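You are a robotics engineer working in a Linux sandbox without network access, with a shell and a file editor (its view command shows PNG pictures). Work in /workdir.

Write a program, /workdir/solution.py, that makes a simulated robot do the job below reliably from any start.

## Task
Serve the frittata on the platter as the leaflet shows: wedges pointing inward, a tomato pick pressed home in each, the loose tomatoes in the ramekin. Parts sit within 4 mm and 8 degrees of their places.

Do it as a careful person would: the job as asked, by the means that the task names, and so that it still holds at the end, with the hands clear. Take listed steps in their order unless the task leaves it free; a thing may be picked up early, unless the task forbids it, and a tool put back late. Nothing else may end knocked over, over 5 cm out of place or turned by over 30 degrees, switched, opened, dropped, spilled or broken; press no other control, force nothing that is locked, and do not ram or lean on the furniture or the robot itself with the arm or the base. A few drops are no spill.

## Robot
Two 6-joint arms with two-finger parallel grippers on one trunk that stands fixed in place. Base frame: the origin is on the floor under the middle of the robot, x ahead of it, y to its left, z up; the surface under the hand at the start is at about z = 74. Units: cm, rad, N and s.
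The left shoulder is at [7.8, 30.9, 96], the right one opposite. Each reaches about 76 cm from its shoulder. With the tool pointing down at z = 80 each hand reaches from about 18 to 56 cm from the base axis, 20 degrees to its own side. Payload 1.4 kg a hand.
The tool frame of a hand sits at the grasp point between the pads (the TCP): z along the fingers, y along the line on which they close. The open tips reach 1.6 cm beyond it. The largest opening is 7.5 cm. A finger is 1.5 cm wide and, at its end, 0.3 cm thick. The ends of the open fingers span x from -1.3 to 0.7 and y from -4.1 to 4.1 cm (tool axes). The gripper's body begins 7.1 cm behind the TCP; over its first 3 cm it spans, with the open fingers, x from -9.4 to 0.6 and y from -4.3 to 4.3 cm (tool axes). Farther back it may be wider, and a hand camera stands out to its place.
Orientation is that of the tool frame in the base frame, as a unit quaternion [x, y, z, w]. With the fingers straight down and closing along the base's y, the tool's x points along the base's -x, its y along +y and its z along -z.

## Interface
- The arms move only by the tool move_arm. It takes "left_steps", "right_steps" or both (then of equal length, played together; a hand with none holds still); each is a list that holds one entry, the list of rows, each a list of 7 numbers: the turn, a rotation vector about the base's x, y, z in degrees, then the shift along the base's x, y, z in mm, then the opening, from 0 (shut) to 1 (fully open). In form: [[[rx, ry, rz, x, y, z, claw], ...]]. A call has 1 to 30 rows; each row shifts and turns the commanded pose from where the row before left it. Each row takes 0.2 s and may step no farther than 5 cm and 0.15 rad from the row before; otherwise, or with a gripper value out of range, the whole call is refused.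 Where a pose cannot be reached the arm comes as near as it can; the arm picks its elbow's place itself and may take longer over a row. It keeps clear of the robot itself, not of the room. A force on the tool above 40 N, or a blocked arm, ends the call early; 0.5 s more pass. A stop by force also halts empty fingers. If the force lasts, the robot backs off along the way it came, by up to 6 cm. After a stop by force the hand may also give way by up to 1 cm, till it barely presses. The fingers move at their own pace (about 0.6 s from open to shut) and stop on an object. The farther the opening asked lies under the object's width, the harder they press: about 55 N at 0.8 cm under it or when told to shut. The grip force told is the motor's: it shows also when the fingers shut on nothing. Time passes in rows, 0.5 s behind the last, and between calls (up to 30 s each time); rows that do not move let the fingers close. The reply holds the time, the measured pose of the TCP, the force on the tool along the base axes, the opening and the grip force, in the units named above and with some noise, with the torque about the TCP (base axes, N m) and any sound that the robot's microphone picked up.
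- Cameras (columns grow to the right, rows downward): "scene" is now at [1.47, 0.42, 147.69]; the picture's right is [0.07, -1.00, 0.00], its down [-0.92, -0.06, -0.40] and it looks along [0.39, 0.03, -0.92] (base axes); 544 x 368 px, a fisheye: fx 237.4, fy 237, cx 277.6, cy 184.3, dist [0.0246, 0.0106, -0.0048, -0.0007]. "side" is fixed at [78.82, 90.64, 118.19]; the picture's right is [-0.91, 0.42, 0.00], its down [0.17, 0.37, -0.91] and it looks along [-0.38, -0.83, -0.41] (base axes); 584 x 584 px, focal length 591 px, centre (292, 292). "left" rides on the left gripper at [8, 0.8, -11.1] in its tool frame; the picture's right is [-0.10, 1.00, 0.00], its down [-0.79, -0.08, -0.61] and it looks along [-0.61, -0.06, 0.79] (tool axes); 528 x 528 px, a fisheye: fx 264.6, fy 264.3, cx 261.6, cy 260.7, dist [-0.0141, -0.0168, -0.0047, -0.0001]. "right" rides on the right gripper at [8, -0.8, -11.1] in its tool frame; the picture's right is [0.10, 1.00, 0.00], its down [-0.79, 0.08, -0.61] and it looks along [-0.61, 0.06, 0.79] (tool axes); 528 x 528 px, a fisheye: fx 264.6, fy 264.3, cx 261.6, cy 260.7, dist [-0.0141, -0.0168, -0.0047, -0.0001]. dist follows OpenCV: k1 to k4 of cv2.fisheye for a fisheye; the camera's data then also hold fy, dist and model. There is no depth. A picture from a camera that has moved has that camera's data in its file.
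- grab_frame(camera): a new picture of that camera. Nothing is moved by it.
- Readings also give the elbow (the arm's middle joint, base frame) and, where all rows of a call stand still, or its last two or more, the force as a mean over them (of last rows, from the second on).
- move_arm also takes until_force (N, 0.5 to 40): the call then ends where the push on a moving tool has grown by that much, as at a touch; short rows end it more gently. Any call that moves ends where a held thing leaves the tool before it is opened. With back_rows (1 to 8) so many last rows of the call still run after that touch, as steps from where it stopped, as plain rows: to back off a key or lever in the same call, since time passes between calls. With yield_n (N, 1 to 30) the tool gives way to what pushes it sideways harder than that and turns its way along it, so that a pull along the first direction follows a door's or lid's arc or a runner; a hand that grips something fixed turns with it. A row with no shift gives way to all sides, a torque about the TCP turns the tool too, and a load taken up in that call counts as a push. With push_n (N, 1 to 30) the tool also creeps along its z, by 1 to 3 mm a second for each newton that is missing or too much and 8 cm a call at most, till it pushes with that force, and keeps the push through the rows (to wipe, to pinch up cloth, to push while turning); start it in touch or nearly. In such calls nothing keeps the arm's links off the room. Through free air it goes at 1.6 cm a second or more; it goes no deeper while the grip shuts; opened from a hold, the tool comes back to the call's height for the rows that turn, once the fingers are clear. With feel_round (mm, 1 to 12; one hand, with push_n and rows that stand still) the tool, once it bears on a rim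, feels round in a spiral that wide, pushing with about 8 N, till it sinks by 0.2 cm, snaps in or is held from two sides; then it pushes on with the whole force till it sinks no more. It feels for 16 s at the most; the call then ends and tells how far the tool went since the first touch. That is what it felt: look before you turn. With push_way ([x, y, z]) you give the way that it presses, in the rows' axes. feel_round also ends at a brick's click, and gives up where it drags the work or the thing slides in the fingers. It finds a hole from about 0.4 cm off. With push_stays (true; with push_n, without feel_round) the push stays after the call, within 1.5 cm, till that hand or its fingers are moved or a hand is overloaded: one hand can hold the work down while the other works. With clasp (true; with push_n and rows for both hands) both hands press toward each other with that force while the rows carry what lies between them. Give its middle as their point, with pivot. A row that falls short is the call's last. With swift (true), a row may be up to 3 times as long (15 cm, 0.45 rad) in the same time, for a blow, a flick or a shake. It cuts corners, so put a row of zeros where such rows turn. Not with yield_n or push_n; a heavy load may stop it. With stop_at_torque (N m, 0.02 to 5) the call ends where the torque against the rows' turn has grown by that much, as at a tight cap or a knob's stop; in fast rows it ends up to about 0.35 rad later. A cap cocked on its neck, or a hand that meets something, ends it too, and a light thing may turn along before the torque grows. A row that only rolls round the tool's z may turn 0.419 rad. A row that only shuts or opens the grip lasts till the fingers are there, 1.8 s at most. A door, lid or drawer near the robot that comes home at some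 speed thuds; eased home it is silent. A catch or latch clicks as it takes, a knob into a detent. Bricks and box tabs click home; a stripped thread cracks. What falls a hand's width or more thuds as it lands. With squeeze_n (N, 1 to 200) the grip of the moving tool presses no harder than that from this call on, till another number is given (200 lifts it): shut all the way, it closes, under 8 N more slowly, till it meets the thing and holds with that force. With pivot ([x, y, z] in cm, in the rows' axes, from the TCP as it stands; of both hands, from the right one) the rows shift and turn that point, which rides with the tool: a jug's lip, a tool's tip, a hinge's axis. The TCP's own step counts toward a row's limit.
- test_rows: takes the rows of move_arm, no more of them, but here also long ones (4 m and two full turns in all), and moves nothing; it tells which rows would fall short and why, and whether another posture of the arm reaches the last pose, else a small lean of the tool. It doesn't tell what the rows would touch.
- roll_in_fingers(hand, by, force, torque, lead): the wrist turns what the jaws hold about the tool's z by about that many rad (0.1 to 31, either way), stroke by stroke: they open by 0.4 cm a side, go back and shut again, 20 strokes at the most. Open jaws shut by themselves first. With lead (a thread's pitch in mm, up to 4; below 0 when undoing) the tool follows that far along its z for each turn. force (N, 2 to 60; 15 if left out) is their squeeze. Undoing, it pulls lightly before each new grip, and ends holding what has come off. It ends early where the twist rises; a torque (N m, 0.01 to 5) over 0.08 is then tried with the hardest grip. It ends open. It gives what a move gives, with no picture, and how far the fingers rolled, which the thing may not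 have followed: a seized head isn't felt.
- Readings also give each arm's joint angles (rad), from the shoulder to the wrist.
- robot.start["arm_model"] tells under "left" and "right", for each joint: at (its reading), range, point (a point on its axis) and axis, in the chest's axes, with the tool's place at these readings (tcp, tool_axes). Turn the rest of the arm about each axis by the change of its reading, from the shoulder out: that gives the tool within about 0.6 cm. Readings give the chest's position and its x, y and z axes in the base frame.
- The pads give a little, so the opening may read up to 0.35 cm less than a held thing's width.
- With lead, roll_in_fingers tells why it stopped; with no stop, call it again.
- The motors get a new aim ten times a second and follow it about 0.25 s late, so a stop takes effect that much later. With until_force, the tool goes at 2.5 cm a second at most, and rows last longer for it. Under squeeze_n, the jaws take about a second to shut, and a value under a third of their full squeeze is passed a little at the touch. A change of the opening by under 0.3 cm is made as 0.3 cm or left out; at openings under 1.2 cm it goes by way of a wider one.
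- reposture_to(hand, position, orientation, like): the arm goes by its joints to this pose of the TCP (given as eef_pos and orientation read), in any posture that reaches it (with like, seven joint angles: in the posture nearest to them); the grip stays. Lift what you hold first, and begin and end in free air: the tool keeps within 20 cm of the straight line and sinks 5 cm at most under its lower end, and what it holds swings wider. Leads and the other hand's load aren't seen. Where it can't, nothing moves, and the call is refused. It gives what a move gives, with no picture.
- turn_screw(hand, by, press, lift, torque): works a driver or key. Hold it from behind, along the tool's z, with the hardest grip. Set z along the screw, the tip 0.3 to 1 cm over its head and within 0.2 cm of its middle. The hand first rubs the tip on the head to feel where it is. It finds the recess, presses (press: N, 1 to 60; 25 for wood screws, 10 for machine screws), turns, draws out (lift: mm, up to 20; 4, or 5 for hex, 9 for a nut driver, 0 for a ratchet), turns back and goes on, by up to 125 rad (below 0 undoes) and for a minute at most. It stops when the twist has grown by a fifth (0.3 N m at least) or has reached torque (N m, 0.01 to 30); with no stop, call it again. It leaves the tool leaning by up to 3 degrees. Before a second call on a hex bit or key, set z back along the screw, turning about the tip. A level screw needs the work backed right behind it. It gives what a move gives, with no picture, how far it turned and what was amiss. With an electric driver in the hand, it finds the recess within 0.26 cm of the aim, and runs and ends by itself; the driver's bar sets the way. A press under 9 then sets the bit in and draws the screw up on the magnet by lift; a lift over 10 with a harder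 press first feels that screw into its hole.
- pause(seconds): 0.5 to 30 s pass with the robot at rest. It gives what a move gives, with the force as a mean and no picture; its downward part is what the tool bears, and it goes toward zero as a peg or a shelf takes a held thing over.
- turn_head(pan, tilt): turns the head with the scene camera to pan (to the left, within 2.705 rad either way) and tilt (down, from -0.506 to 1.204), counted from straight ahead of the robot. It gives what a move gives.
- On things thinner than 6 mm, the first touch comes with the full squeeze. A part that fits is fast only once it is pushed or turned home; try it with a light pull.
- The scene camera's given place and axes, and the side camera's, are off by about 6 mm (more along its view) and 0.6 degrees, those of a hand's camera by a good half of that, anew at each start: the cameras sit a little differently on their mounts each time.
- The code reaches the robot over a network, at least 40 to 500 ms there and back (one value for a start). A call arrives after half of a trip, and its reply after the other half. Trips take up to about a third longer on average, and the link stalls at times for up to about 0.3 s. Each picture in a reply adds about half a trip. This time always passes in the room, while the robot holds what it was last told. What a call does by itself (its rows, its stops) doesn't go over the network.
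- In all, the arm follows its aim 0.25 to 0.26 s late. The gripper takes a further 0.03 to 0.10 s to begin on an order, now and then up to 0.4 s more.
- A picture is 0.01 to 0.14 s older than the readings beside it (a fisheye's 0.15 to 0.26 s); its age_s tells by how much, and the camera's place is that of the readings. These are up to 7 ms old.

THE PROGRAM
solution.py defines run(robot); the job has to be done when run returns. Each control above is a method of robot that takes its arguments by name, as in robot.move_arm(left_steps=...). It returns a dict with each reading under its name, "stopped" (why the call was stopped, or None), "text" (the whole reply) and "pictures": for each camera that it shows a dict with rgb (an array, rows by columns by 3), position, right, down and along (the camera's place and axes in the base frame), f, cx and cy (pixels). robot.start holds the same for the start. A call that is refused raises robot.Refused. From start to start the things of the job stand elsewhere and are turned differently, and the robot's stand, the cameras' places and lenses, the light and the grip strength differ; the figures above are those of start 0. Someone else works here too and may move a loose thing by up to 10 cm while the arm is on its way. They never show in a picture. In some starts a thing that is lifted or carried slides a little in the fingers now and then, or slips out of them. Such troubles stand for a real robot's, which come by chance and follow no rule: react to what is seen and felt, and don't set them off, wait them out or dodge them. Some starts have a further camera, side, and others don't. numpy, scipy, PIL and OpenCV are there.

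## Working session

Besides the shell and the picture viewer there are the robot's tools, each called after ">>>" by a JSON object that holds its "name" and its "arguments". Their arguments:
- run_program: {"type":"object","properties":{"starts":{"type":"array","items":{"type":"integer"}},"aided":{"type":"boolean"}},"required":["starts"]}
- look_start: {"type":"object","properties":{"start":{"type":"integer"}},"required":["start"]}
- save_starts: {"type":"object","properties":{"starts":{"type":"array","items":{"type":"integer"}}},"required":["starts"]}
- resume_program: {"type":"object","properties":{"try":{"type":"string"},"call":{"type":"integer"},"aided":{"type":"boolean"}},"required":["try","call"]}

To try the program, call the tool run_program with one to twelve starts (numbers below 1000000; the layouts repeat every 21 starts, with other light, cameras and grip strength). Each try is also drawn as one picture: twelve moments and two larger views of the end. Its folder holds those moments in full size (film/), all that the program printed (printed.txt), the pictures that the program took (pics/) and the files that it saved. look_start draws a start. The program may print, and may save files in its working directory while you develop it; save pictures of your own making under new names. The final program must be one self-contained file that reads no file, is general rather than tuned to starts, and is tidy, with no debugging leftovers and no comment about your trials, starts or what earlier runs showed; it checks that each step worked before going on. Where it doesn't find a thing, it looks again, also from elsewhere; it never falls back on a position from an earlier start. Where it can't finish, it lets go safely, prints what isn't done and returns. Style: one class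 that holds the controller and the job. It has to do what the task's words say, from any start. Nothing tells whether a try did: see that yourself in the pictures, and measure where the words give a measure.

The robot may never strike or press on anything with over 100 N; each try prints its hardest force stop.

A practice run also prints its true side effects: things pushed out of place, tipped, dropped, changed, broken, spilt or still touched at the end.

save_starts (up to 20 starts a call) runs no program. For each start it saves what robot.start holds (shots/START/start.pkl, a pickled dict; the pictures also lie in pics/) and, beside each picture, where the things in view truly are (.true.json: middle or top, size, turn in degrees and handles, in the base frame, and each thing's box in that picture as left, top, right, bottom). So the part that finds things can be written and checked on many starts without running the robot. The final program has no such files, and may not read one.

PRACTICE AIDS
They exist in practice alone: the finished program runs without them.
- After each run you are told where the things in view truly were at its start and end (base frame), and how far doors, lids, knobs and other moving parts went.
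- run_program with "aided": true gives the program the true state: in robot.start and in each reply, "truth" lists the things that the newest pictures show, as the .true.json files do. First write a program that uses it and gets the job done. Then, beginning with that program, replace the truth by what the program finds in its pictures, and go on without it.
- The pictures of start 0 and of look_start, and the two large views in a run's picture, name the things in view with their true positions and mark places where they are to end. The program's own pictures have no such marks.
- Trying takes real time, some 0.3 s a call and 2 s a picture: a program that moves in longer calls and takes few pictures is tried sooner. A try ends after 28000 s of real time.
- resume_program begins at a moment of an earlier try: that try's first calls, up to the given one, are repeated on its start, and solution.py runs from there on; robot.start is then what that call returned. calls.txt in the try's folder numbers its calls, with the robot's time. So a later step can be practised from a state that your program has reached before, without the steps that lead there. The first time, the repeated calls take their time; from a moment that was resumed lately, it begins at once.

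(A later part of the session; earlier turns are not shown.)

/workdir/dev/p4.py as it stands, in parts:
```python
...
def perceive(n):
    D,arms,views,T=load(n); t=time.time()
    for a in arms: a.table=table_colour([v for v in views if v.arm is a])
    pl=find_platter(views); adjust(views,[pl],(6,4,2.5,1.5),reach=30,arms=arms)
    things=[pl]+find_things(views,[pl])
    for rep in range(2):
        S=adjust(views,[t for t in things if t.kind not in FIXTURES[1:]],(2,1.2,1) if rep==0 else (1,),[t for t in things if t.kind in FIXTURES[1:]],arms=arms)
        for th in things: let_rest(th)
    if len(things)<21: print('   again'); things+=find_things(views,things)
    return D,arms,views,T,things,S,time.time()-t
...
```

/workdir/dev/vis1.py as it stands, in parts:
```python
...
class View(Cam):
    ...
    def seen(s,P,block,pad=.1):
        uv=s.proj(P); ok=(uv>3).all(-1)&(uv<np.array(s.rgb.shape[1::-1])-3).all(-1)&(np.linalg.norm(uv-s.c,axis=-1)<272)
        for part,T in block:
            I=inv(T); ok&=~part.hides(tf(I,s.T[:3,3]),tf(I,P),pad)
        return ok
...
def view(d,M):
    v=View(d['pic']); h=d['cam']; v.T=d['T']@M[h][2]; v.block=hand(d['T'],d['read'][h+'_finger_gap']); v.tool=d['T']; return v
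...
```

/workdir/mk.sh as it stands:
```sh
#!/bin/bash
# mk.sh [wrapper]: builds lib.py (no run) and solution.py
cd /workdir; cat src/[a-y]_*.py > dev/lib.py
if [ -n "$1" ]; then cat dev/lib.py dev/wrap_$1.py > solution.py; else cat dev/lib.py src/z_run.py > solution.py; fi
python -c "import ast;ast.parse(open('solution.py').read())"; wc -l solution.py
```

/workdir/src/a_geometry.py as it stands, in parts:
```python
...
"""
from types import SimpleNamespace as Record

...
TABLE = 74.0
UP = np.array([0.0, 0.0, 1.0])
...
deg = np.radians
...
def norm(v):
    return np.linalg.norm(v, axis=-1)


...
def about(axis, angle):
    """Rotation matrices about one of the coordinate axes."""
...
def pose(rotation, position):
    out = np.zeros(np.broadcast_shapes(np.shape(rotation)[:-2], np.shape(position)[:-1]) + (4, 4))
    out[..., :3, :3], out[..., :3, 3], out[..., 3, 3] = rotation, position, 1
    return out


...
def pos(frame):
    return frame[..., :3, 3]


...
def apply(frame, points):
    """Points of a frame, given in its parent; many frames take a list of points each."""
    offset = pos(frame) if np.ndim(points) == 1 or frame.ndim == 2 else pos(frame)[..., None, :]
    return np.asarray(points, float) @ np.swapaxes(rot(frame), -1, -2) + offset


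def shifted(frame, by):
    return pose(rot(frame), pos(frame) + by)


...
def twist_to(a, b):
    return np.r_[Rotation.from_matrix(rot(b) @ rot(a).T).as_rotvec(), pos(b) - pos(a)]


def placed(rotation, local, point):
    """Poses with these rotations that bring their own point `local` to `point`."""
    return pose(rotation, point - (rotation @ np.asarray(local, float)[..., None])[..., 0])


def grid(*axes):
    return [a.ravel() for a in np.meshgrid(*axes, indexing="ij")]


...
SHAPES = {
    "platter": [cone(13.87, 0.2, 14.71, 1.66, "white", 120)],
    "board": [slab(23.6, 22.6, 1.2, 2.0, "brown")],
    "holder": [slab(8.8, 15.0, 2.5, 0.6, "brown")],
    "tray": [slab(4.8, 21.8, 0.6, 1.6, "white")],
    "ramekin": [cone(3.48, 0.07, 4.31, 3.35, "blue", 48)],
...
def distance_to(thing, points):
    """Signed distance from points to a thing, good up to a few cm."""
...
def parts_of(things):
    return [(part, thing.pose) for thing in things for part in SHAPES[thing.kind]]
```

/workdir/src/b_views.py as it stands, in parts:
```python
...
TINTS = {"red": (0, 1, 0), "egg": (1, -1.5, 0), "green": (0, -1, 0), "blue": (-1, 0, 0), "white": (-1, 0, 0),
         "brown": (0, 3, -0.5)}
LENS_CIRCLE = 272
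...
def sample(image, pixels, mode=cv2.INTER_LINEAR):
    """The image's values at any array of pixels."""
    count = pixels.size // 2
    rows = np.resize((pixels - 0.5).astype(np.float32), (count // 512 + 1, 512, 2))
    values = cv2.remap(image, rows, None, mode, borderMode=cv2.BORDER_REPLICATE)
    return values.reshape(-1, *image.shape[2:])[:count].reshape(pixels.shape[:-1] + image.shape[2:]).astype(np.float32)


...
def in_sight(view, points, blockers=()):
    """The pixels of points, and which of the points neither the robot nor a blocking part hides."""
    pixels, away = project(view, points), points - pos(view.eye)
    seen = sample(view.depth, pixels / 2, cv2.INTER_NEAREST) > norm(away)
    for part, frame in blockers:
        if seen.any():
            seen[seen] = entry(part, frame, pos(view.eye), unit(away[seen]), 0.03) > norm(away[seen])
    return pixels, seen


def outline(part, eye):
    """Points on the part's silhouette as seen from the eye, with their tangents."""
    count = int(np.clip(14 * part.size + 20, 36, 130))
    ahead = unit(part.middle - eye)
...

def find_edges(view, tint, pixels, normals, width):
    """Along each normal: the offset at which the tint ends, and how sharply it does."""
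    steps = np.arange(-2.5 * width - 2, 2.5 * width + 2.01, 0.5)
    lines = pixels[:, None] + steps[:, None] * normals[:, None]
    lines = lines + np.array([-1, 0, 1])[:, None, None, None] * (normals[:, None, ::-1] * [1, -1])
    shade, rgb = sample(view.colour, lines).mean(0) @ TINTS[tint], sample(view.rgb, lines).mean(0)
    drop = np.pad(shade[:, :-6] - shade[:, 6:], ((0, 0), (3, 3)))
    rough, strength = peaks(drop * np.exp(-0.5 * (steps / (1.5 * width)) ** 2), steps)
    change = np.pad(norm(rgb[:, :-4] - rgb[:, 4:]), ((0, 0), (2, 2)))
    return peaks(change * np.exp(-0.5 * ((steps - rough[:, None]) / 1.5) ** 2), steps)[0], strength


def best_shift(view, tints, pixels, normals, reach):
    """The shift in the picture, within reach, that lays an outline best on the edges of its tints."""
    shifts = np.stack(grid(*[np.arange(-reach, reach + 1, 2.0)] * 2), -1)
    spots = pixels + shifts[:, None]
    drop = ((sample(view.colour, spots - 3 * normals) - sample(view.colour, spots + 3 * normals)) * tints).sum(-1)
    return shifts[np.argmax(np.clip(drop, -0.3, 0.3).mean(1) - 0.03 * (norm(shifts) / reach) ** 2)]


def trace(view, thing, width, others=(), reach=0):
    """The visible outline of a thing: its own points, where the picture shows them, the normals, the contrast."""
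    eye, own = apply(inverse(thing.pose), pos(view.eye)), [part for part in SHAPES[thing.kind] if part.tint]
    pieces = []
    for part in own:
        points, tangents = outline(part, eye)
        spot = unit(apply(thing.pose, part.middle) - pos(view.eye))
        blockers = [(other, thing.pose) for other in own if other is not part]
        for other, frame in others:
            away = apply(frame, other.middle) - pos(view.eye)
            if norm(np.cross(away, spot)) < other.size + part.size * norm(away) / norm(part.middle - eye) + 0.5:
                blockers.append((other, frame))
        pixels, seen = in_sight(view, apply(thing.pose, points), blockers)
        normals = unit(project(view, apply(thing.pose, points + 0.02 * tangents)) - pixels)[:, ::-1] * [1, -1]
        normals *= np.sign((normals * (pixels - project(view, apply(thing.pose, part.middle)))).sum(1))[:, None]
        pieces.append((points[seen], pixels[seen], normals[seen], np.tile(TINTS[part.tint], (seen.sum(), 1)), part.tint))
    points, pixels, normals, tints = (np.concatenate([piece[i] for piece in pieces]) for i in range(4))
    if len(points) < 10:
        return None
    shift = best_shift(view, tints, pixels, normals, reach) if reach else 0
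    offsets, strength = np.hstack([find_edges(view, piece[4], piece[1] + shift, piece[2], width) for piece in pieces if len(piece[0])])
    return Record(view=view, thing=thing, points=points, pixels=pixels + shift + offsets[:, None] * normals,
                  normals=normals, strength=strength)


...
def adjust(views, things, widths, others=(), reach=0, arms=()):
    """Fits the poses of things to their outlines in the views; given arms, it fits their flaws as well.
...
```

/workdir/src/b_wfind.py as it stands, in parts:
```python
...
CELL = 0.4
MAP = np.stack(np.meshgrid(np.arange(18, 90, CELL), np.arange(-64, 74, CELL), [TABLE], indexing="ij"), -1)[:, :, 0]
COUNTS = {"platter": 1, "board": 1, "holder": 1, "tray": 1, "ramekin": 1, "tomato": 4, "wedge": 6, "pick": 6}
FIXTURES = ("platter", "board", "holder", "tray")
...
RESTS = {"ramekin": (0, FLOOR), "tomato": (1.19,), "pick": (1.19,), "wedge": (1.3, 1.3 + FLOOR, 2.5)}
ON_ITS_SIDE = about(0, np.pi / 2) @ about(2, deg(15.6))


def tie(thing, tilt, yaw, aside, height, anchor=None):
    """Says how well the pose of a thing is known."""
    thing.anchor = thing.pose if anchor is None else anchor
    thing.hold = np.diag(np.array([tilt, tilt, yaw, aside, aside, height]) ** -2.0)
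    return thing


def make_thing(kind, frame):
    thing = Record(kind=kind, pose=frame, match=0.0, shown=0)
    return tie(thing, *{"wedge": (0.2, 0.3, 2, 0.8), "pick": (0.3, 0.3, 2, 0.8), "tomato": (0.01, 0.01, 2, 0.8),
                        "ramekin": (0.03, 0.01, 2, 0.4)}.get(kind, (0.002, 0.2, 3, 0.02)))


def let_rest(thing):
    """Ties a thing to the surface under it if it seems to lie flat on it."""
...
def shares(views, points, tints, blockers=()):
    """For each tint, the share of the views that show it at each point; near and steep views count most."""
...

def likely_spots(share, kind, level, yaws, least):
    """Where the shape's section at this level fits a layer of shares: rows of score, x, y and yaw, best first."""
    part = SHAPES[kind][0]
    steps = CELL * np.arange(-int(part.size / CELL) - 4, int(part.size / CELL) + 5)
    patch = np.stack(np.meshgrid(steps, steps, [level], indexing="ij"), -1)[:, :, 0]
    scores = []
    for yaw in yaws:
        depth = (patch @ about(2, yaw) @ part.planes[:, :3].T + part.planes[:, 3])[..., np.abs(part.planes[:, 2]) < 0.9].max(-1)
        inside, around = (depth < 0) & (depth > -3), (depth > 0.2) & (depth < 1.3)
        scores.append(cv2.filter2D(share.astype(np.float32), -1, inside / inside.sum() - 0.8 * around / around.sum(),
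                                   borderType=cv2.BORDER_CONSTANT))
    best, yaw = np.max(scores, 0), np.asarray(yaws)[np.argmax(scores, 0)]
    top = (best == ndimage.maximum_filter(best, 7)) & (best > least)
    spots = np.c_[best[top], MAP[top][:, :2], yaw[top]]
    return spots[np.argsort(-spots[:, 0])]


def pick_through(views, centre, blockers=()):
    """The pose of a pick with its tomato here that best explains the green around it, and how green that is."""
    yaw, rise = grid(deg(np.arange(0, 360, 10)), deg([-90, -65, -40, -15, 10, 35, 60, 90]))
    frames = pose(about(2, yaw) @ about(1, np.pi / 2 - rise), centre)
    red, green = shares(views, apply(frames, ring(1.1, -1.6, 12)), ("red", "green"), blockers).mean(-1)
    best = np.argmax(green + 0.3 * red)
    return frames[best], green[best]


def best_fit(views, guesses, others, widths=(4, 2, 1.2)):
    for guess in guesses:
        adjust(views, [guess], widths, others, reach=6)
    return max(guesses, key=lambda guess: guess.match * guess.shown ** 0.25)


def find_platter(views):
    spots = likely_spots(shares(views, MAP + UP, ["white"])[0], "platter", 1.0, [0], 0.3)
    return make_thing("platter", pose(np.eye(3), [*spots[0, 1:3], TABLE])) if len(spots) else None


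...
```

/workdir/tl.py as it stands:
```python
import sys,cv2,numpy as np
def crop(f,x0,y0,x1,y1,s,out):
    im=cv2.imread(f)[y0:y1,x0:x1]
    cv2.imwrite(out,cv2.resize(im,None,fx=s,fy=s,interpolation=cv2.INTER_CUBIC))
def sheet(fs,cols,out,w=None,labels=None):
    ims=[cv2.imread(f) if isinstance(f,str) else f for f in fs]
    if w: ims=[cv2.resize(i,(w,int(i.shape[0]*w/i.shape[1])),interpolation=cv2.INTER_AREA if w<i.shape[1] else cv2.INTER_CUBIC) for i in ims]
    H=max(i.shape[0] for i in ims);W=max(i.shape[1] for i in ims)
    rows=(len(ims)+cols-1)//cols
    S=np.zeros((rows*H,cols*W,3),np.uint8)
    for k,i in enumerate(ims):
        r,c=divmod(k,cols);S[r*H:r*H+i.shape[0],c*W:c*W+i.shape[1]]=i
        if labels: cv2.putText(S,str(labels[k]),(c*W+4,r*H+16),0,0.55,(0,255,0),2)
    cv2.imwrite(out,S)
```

View /workdir/v/a.png

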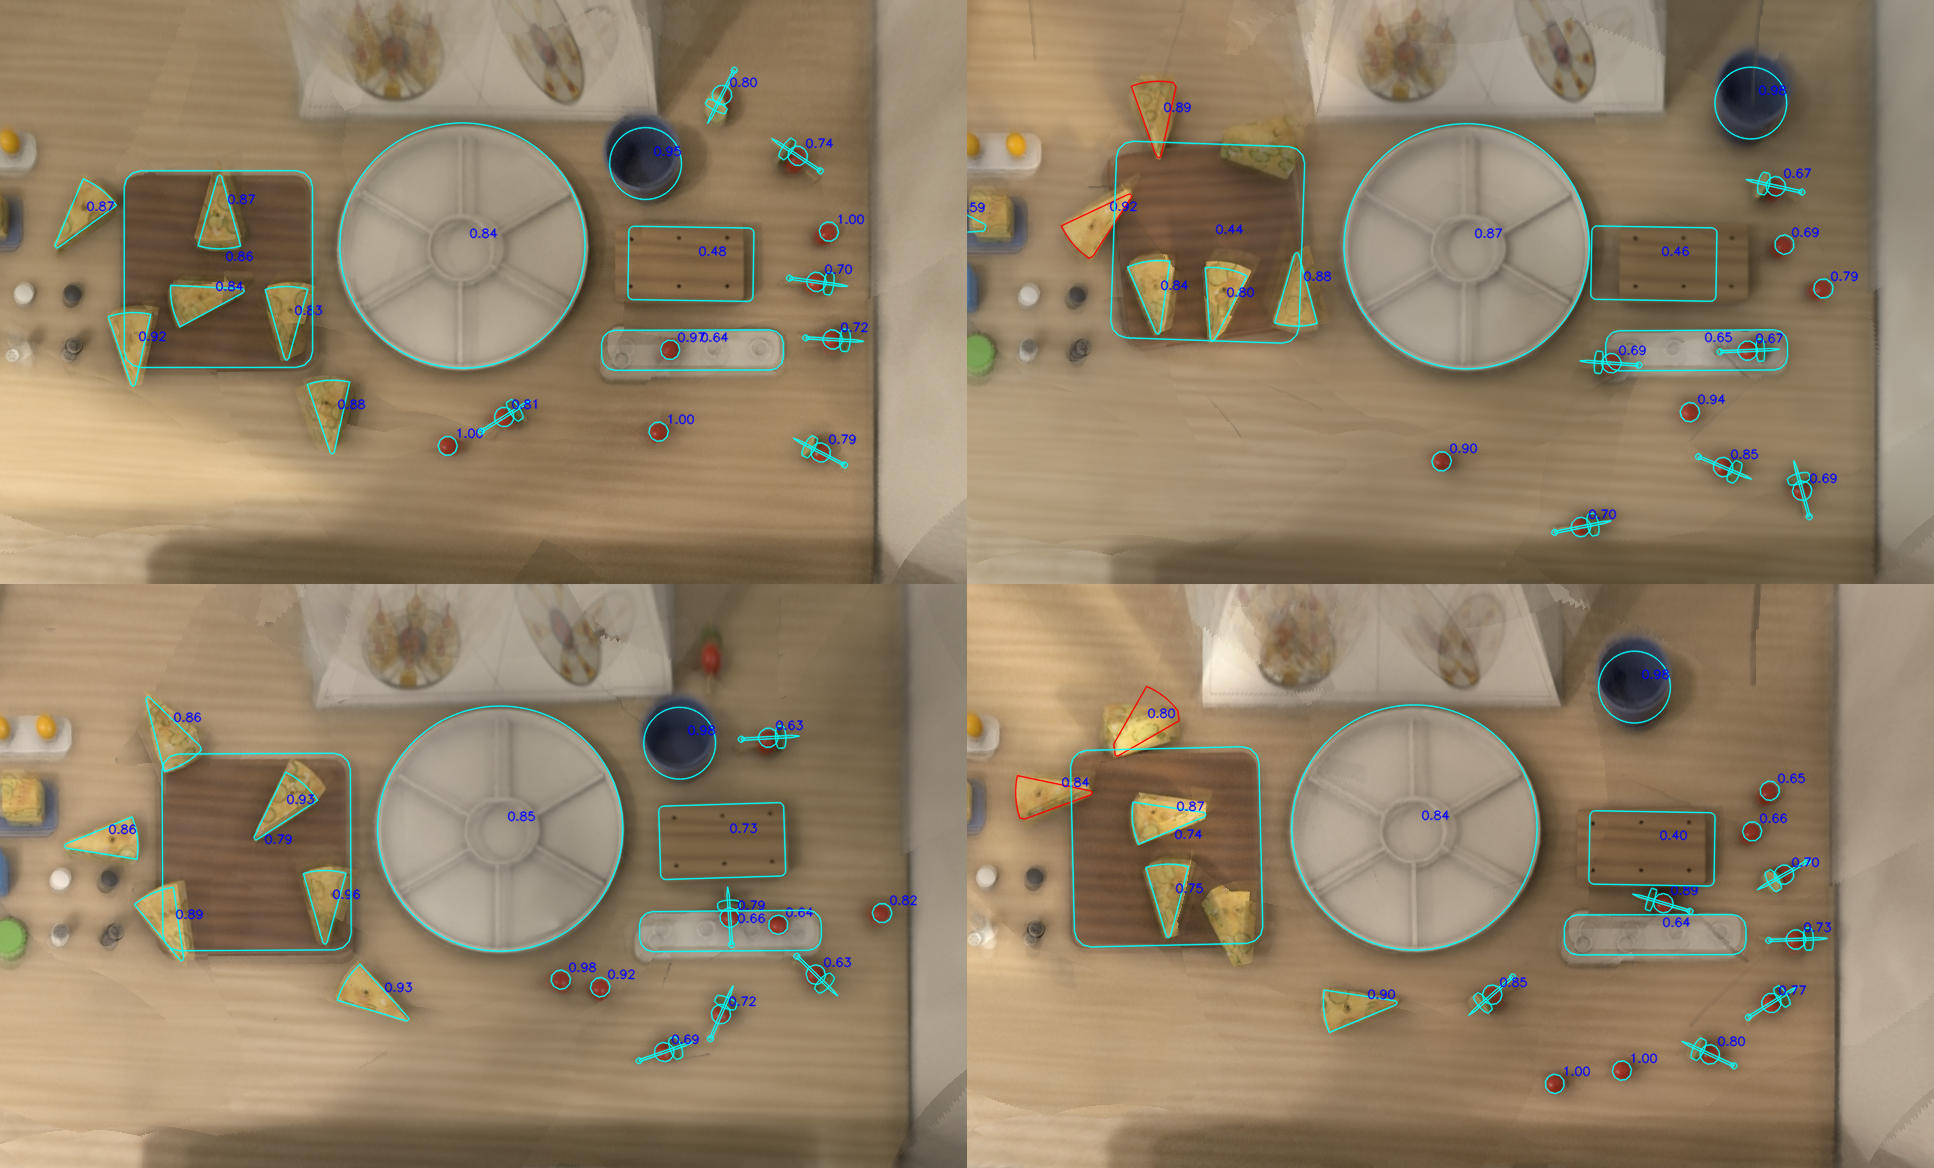

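```bash
cd /workdir && python - <<'E'
import re
s=open('src/b_views.py').read()
s=s.replace('"brown": (0, 3, -0.5)}','''"brown": (0, 4, -0.1)}
# By how much a tint must exceed the table's to count at all, and to count in full.
RAMPS = {"red": (0.3, 0.6), "egg": (0.08, 0.25), "green": (0.06, 0.2), "blue": (0.4, 0.65), "white": (0.06, 0.18),
         "brown": (0.05, 0.3)}''')
s=s.replace('''def find_edges(''','''def shade(view, tint, pixels):
    """How strongly pixels show a tint, with no heed to shades that lie far beyond its range."""
    low, high = RAMPS[tint]
    return np.clip((sample(view.colour, pixels) - view.arm.table) @ TINTS[tint], 2 * low - high, 2 * high - low)


def find_edges(''')
s=s.replace('''    shade, rgb = sample(view.colour, lines).mean(0) @ TINTS[tint], sample(view.rgb, lines).mean(0)
    drop = np.pad(shade[:, :-6] - shade[:, 6:], ((0, 0), (3, 3)))''','''    shades, rgb = shade(view, tint, lines).mean(0), sample(view.rgb, lines).mean(0)
    drop = np.pad(shades[:, :-6] - shades[:, 6:], ((0, 0), (3, 3)))''')
a=s.index('def best_shift'); b=s.index('def trace')
s=s[:a]+'''def best_shift(view, pieces, reach):
    """The shift in the picture, within reach, that lays the pieces of an outline best on the edges of their tints."""
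    shifts = np.stack(grid(*[np.arange(-reach, reach + 1, 2.0)] * 2), -1)
    drop = np.hstack([shade(view, tint, pixels + shifts[:, None] - 3 * normals) - shade(view, tint, pixels + shifts[:, None] + 3 * normals)
                      for _, pixels, normals, tint in pieces])
    return shifts[np.argmax(np.clip(drop, -0.3, 0.3).mean(1) - 0.03 * (norm(shifts) / reach) ** 2)]


'''+s[b:]
a=s.index('        pieces.append((points[seen]'); b=s.index('    return Record(view=view, thing=thing')
s=s[:a]+'''        if seen.any():
            pieces.append((points[seen], pixels[seen], normals[seen], part.tint))
    if sum(len(piece[0]) for piece in pieces) < 10:
        return None
    points, pixels, normals = (np.concatenate([piece[i] for piece in pieces]) for i in range(3))
    shift = best_shift(view, pieces, reach) if reach else 0
    offsets, strength = np.hstack([find_edges(view, tint, at + shift, out, width) for _, at, out, tint in pieces])
'''+s[b:]
open('src/b_views.py','w').write(s)

s=open('src/b_wfind.py').read()
s=re.sub(r'# By how much a tint must.*?0\.4\)\}\n','',s,flags=re.S)
a=s.index('def likely_spots'); b=s.index('def pick_through')
s=s[:a]+'''def likely_poses(layers, kind, rotations, heights, least):
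    """Poses at which a shape fills a volume of shares, with little around it: clusters of rivals, best first."""
    part, yaws = SHAPES[kind][0], len(rotations[0])
    steps = CELL * np.arange(-int(part.size / CELL) - 4, int(part.size / CELL) + 5)
    patch = np.stack(np.meshgrid(steps, steps, [0], indexing="ij"), -1)[:, :, 0]
    frames, scores = [], []
    for rotation, height in itertools.product(np.concatenate(rotations), heights):
        local = np.array([patch + (level - height) * UP for level in layers]) @ rotation
        depth = (local @ part.planes[:, :3].T + part.planes[:, 3]).max(-1)
        inside, around = (depth < 0) & (depth > -3), (depth > 0.2) & (depth < 1.3)
        around &= (np.array(list(layers)) > height + (part.points @ rotation[2]).min())[:, None, None]
        if inside.any():
            kernels = inside / inside.sum() - 0.8 * around / around.sum()
            scores.append(sum(cv2.filter2D(share, -1, kernel, borderType=cv2.BORDER_CONSTANT) for share, kernel in zip(layers.values(), kernels)))
            frames.append(pose(rotation, height * UP))
    scores, frames = np.array(scores), np.array(frames)
    best = scores.max(0)
    tops = np.argwhere((best == ndimage.maximum_filter(best, 7)) & (best > least))
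    clusters = []
    for i, j in sorted(tops, key=lambda top: -best[tuple(top)]):
        window = np.s_[max(i - 5, 0):i + 6, max(j - 5, 0):j + 6]
        local = scores[:, window[0], window[1]].reshape(len(frames), -1)
        rivals = []
        for k in np.argsort(-local.max(1)):
            frame = shifted(frames[k], MAP[window].reshape(-1, 3)[local[k].argmax()])
            if local[k].max() < 0.75 * best[i, j] or len(rivals) == 4:
                break
            if all(norm(twist_to(frame, rival) * [2, 2, 2, 0.6, 0.6, 1]) > 1 for rival in rivals):
                rivals.append(frame)
        clusters.append(rivals)
    return clusters


'''.replace("part, yaws = SHAPES[kind][0], len(rotations[0])","part = SHAPES[kind][0]").replace("np.concatenate(rotations)","rotations")+s[b:]
a=s.index('def best_fit')
s=s[:a]+'''def fitted(views, kind, frame, others):
    thing = make_thing(kind, frame)
    adjust(views, [thing], (4, 2, 1.2), others, reach=6)
    return thing


def candidates(views, kind, least=0.15):
    """Clusters of poses at which the views suggest a thing of this kind."""
    levels, heights, rotations = SEARCHES[kind]
    layers = {level: shares(views, MAP + level * UP, [SHAPES[kind][0].tint])[0].astype(np.float32) for level in levels}
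    return likely_poses(layers, kind, rotations, heights, least)


def find_things(views, known):
    """The things in the views that are not among the known ones, and the spots that were not made out."""
    things, doubts = list(known), []
    for kinds in (("ramekin",), ("wedge",), ("board",), ("holder",), ("tray",), ("tomato", "pick")):
        if not any(missing(things, kind) for kind in kinds):
            continue
        clusters = candidates(views, kinds[0], 0.1 if "pick" in kinds else 0.2)[:40 if "pick" in kinds else 4 + 2 * COUNTS[kinds[0]]]
        for least in (0.75, 0.6) if kinds[0] not in FIXTURES else (0.55, 0.35):
            for rivals in clusters:
                if not any(missing(things, kind) for kind in kinds) or taken(things, kinds[0], rivals[0]):
                    continue
                thing = max((fitted(views, kinds[0], frame, things) for frame in rivals), key=lambda t: t.match * t.shown ** 0.25)
                if "pick" in kinds:
                    frame, green = pick_through(views, pos(thing.pose), parts_of(things))
                    thing = fitted(views, "pick", frame, things) if green > 0.25 else thing
                if plausible(views, thing, things, least):
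                    things.append(let_rest(thing))
        if any(missing(things, kind) for kind in kinds):
            doubts += [pos(rivals[0]) for rivals in clusters if not taken(things, kinds[0], rivals[0])][:4]
    return things[len(known):], doubts


def missing(things, kind):
    return COUNTS[kind] - sum(thing.kind == kind for thing in things)


def taken(things, kind, frame):
    """Whether a thing of this kind would lie in one of the things."""
    middle = apply(frame, [SHAPES[kind][0].middle])
    return any(distance_to(thing, middle)[0] < (0.9 if kind in ("tomato", "pick") else 0.2) or
               (thing.kind == kind and norm(pos(thing.pose) - pos(frame)) < 0.6 * SHAPES[kind][0].size) for thing in things)


def plausible(views, thing, others, least):
    """Whether a fitted thing is wanted, lies on the edges, is filled with its tint and has a place of its own."""
    part = SHAPES[thing.kind][0]
    inner = apply(thing.pose, part.middle + 0.75 * (part.points - part.middle))
    filled = shares(views, inner, [part.tint], parts_of(others))[0].mean() if thing.kind in ("wedge", "tomato") else 1
    return (missing(others, thing.kind) and thing.match > least * (0.8 if thing.kind == "pick" else 1) and thing.shown > 20
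            and filled > 0.8 and -0.5 < apply(thing.pose, part.points)[:, 2].min() - TABLE < 4
            and not taken(others, thing.kind, thing.pose))
'''
s=s.replace('''ON_ITS_SIDE = about(0, np.pi / 2) @ about(2, deg(15.6))
''','''ON_ITS_SIDE = about(0, np.pi / 2) @ about(2, deg(15.6))
YAWS = about(2, deg(np.arange(0, 360, 10)))
# How a kind is searched for: the levels at which the views are merged, the heights of its origin, its rotations.
SEARCHES = {
    "platter": ((1.0,), (0,), YAWS[:1]), "ramekin": ((1.0, 2.6), (0,), YAWS[:1]), "board": ((1.1,), (0,), YAWS[:18]),
    "holder": ((2.3,), (0,), YAWS[:18]), "tray": ((0.5,), (0,), YAWS[:18]),
    "tomato": ((1.2, 2.0, 2.8, 3.6), (1.2, 2.0, 2.8), YAWS[:1]),
    "wedge": ((0.7, 1.9, 3.1, 4.3), (1.3, 2.5), np.concatenate([YAWS, YAWS @ ON_ITS_SIDE])),
}
''')
open('src/b_wfind.py','w').write(s)
s=open('src/a_geometry.py').read()
s=s.replace("from types import","import itertools\nfrom types import")
open('src/a_geometry.py','w').write(s)
s=open('dev/p4.py').read()
s=s.replace("pl=find_platter(views);","pl=make_thing('platter',candidates(views,'platter')[0][0]);").replace("things=[pl]+find_things(views,[pl])","things=[pl]+find_things(views,[pl])[0]").replace("if len(things)<21: print('   again'); things+=find_things(views,things)","if len(things)<21: k=len(things); new,d=find_things(views,things); things+=new; print('   again',k,np.round(d,0).tolist())")
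open('dev/p4.py','w').write(s)
E
./mk.sh survey; cd dev; (python p4.py 0 1 2 3 4 10 > /tmp/o1 2>&1 & python p4.py 5 6 7 8 9 > /tmp/o2 2>&1; wait); cat /tmp/o1 /tmp/o2; cd ..; python -c "
from tl import sheet
sheet([f'v/top{n}.png' for n in (3,1,6,7)],2,'v/a.png')"
```

```text
948 solution.py
0 27s 21 truth 16 off [ 0.05 -0.44 -0.  ] ang 0.1 scale 1.006 max [0.14 0.29 0.06] yaw 0.5 minmatch {'pla': 0.84, 'boa': 0.87, 'hol': 0.74, 'tra': 0.63, 'ram': 0.88, 'tom': 0.97, 'wed': 0.83, 'pic': 0.69} 
   again 20 []
1 29s 21 truth 16 off [ 0.01  0.1  -0.  ] ang -0.1 scale 1.002 max [0.17 0.16 0.17] yaw 0.7 minmatch {'pla': 0.87, 'boa': 0.84, 'hol': 0.72, 'tra': 0.54, 'ram': 0.94, 'tom': 0.71, 'wed': 0.78, 'pic': 0.66} 
2 25s 21 truth 16 off [-0.03  0.12  0.01] ang 0.2 scale 1.004 max [0.16 0.21 0.25] yaw 0.5 minmatch {'pla': 0.89, 'boa': 0.81, 'hol': 0.76, 'tra': 0.7, 'ram': 0.94, 'tom': 0.89, 'wed': 0.84, 'pic': 0.64} 
   again 20 [[61.0, 56.0, 76.0], [61.0, 49.0, 76.0], [56.0, 72.0, 76.0], [55.0, 72.0, 76.0]]
3 50s 20 truth 16 off [-0.07 -0.17 -0.01] ang -0.1 scale 1.003 max [0.19 0.17 0.08] yaw 0.6 minmatch {'pla': 0.89, 'boa': 0.68, 'hol': 0.71, 'tra': 0.62, 'ram': 0.89, 'tom': 1.0, 'wed': 0.83, 'pic': 0.64} [('wedge', [58.4, 18.7, 76.5])]
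   again 17 [[53.0, -45.0, 75.0]]
4 41s 20 truth 16 off [ 0.27  0.67 -0.01] ang -0.1 scale 1.004 max [0.13 0.24 0.1 ] yaw 1.4 minmatch {'pla': 0.86, 'boa': 0.63, 'hol': 0.71, 'tra': 0.65, 'ram': 0.94, 'tom': 0.74, 'wed': 0.81, 'pic': 0.57} [('pick', [52.6, -46.0, 75.2])]
   again 18 [[64.0, -23.0, 75.0]]
10 36s 20 truth 16 off [ 0.13 -0.33 -0.02] ang 0.1 scale 1.004 max [0.2  0.19 0.15] yaw 0.6 minmatch {'pla': 0.84, 'boa': 0.64, 'hol': 0.46, 'tra': 0.51, 'ram': 0.74, 'tom': 0.9, 'wed': 0.88, 'pic': 0.63} [('pick', [64.4, -23.2, 75.2])]
5 25s 21 truth 17 off [-0.05  0.18 -0.01] ang 0.2 scale 1.004 max [0.14 0.22 0.09] yaw 0.5 minmatch {'pla': 0.91, 'boa': 0.91, 'hol': 0.71, 'tra': 0.64, 'ram': 0.95, 'tom': 0.69, 'wed': 0.79, 'pic': 0.71} 
   again 19 [[78.0, -29.0, 75.0], [78.0, -28.0, 75.0]]
6 40s 20 truth 16 off [ 0.2   0.04 -0.01] ang -0.3 scale 1.004 max [0.2  0.24 0.13] yaw 0.5 minmatch {'pla': 0.84, 'boa': 0.63, 'hol': 0.75, 'tra': 0.52, 'ram': 0.91, 'tom': 0.64, 'wed': 0.85, 'pic': 0.61} 
7 28s 21 truth 16 off [ 0.08  0.18 -0.03] ang 0.1 scale 1.005 max [0.15 0.23 0.14] yaw 0.7 minmatch {'pla': 0.83, 'boa': 0.83, 'hol': 0.63, 'tra': 0.64, 'ram': 0.95, 'tom': 0.92, 'wed': 0.81, 'pic': 0.73} 
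   again 20 [[68.0, -33.0, 75.0]]
8 27s 20 truth 17 off [ 0.05  0.32 -0.01] ang 0.2 scale 1.004 max [0.14 0.2  0.05] yaw 0.3 minmatch {'pla': 0.86, 'boa': 0.85, 'hol': 0.62, 'tra': 0.66, 'ram': 0.85, 'tom': 0.82, 'wed': 0.83, 'pic': 0.64} [('tomato', [67.8, -33.1, 75.2])]
9 31s 21 truth 16 off [-0.23  0.05 -0.01] ang 0.3 scale 1.005 max [0.16 0.28 0.15] yaw 0.5 minmatch {'pla': 0.79, 'boa': 0.8, 'hol': 0.63, 'tra': 0.59, 'ram': 0.89, 'tom': 0.98, 'wed': 0.81, 'pic': 0.67} 
```

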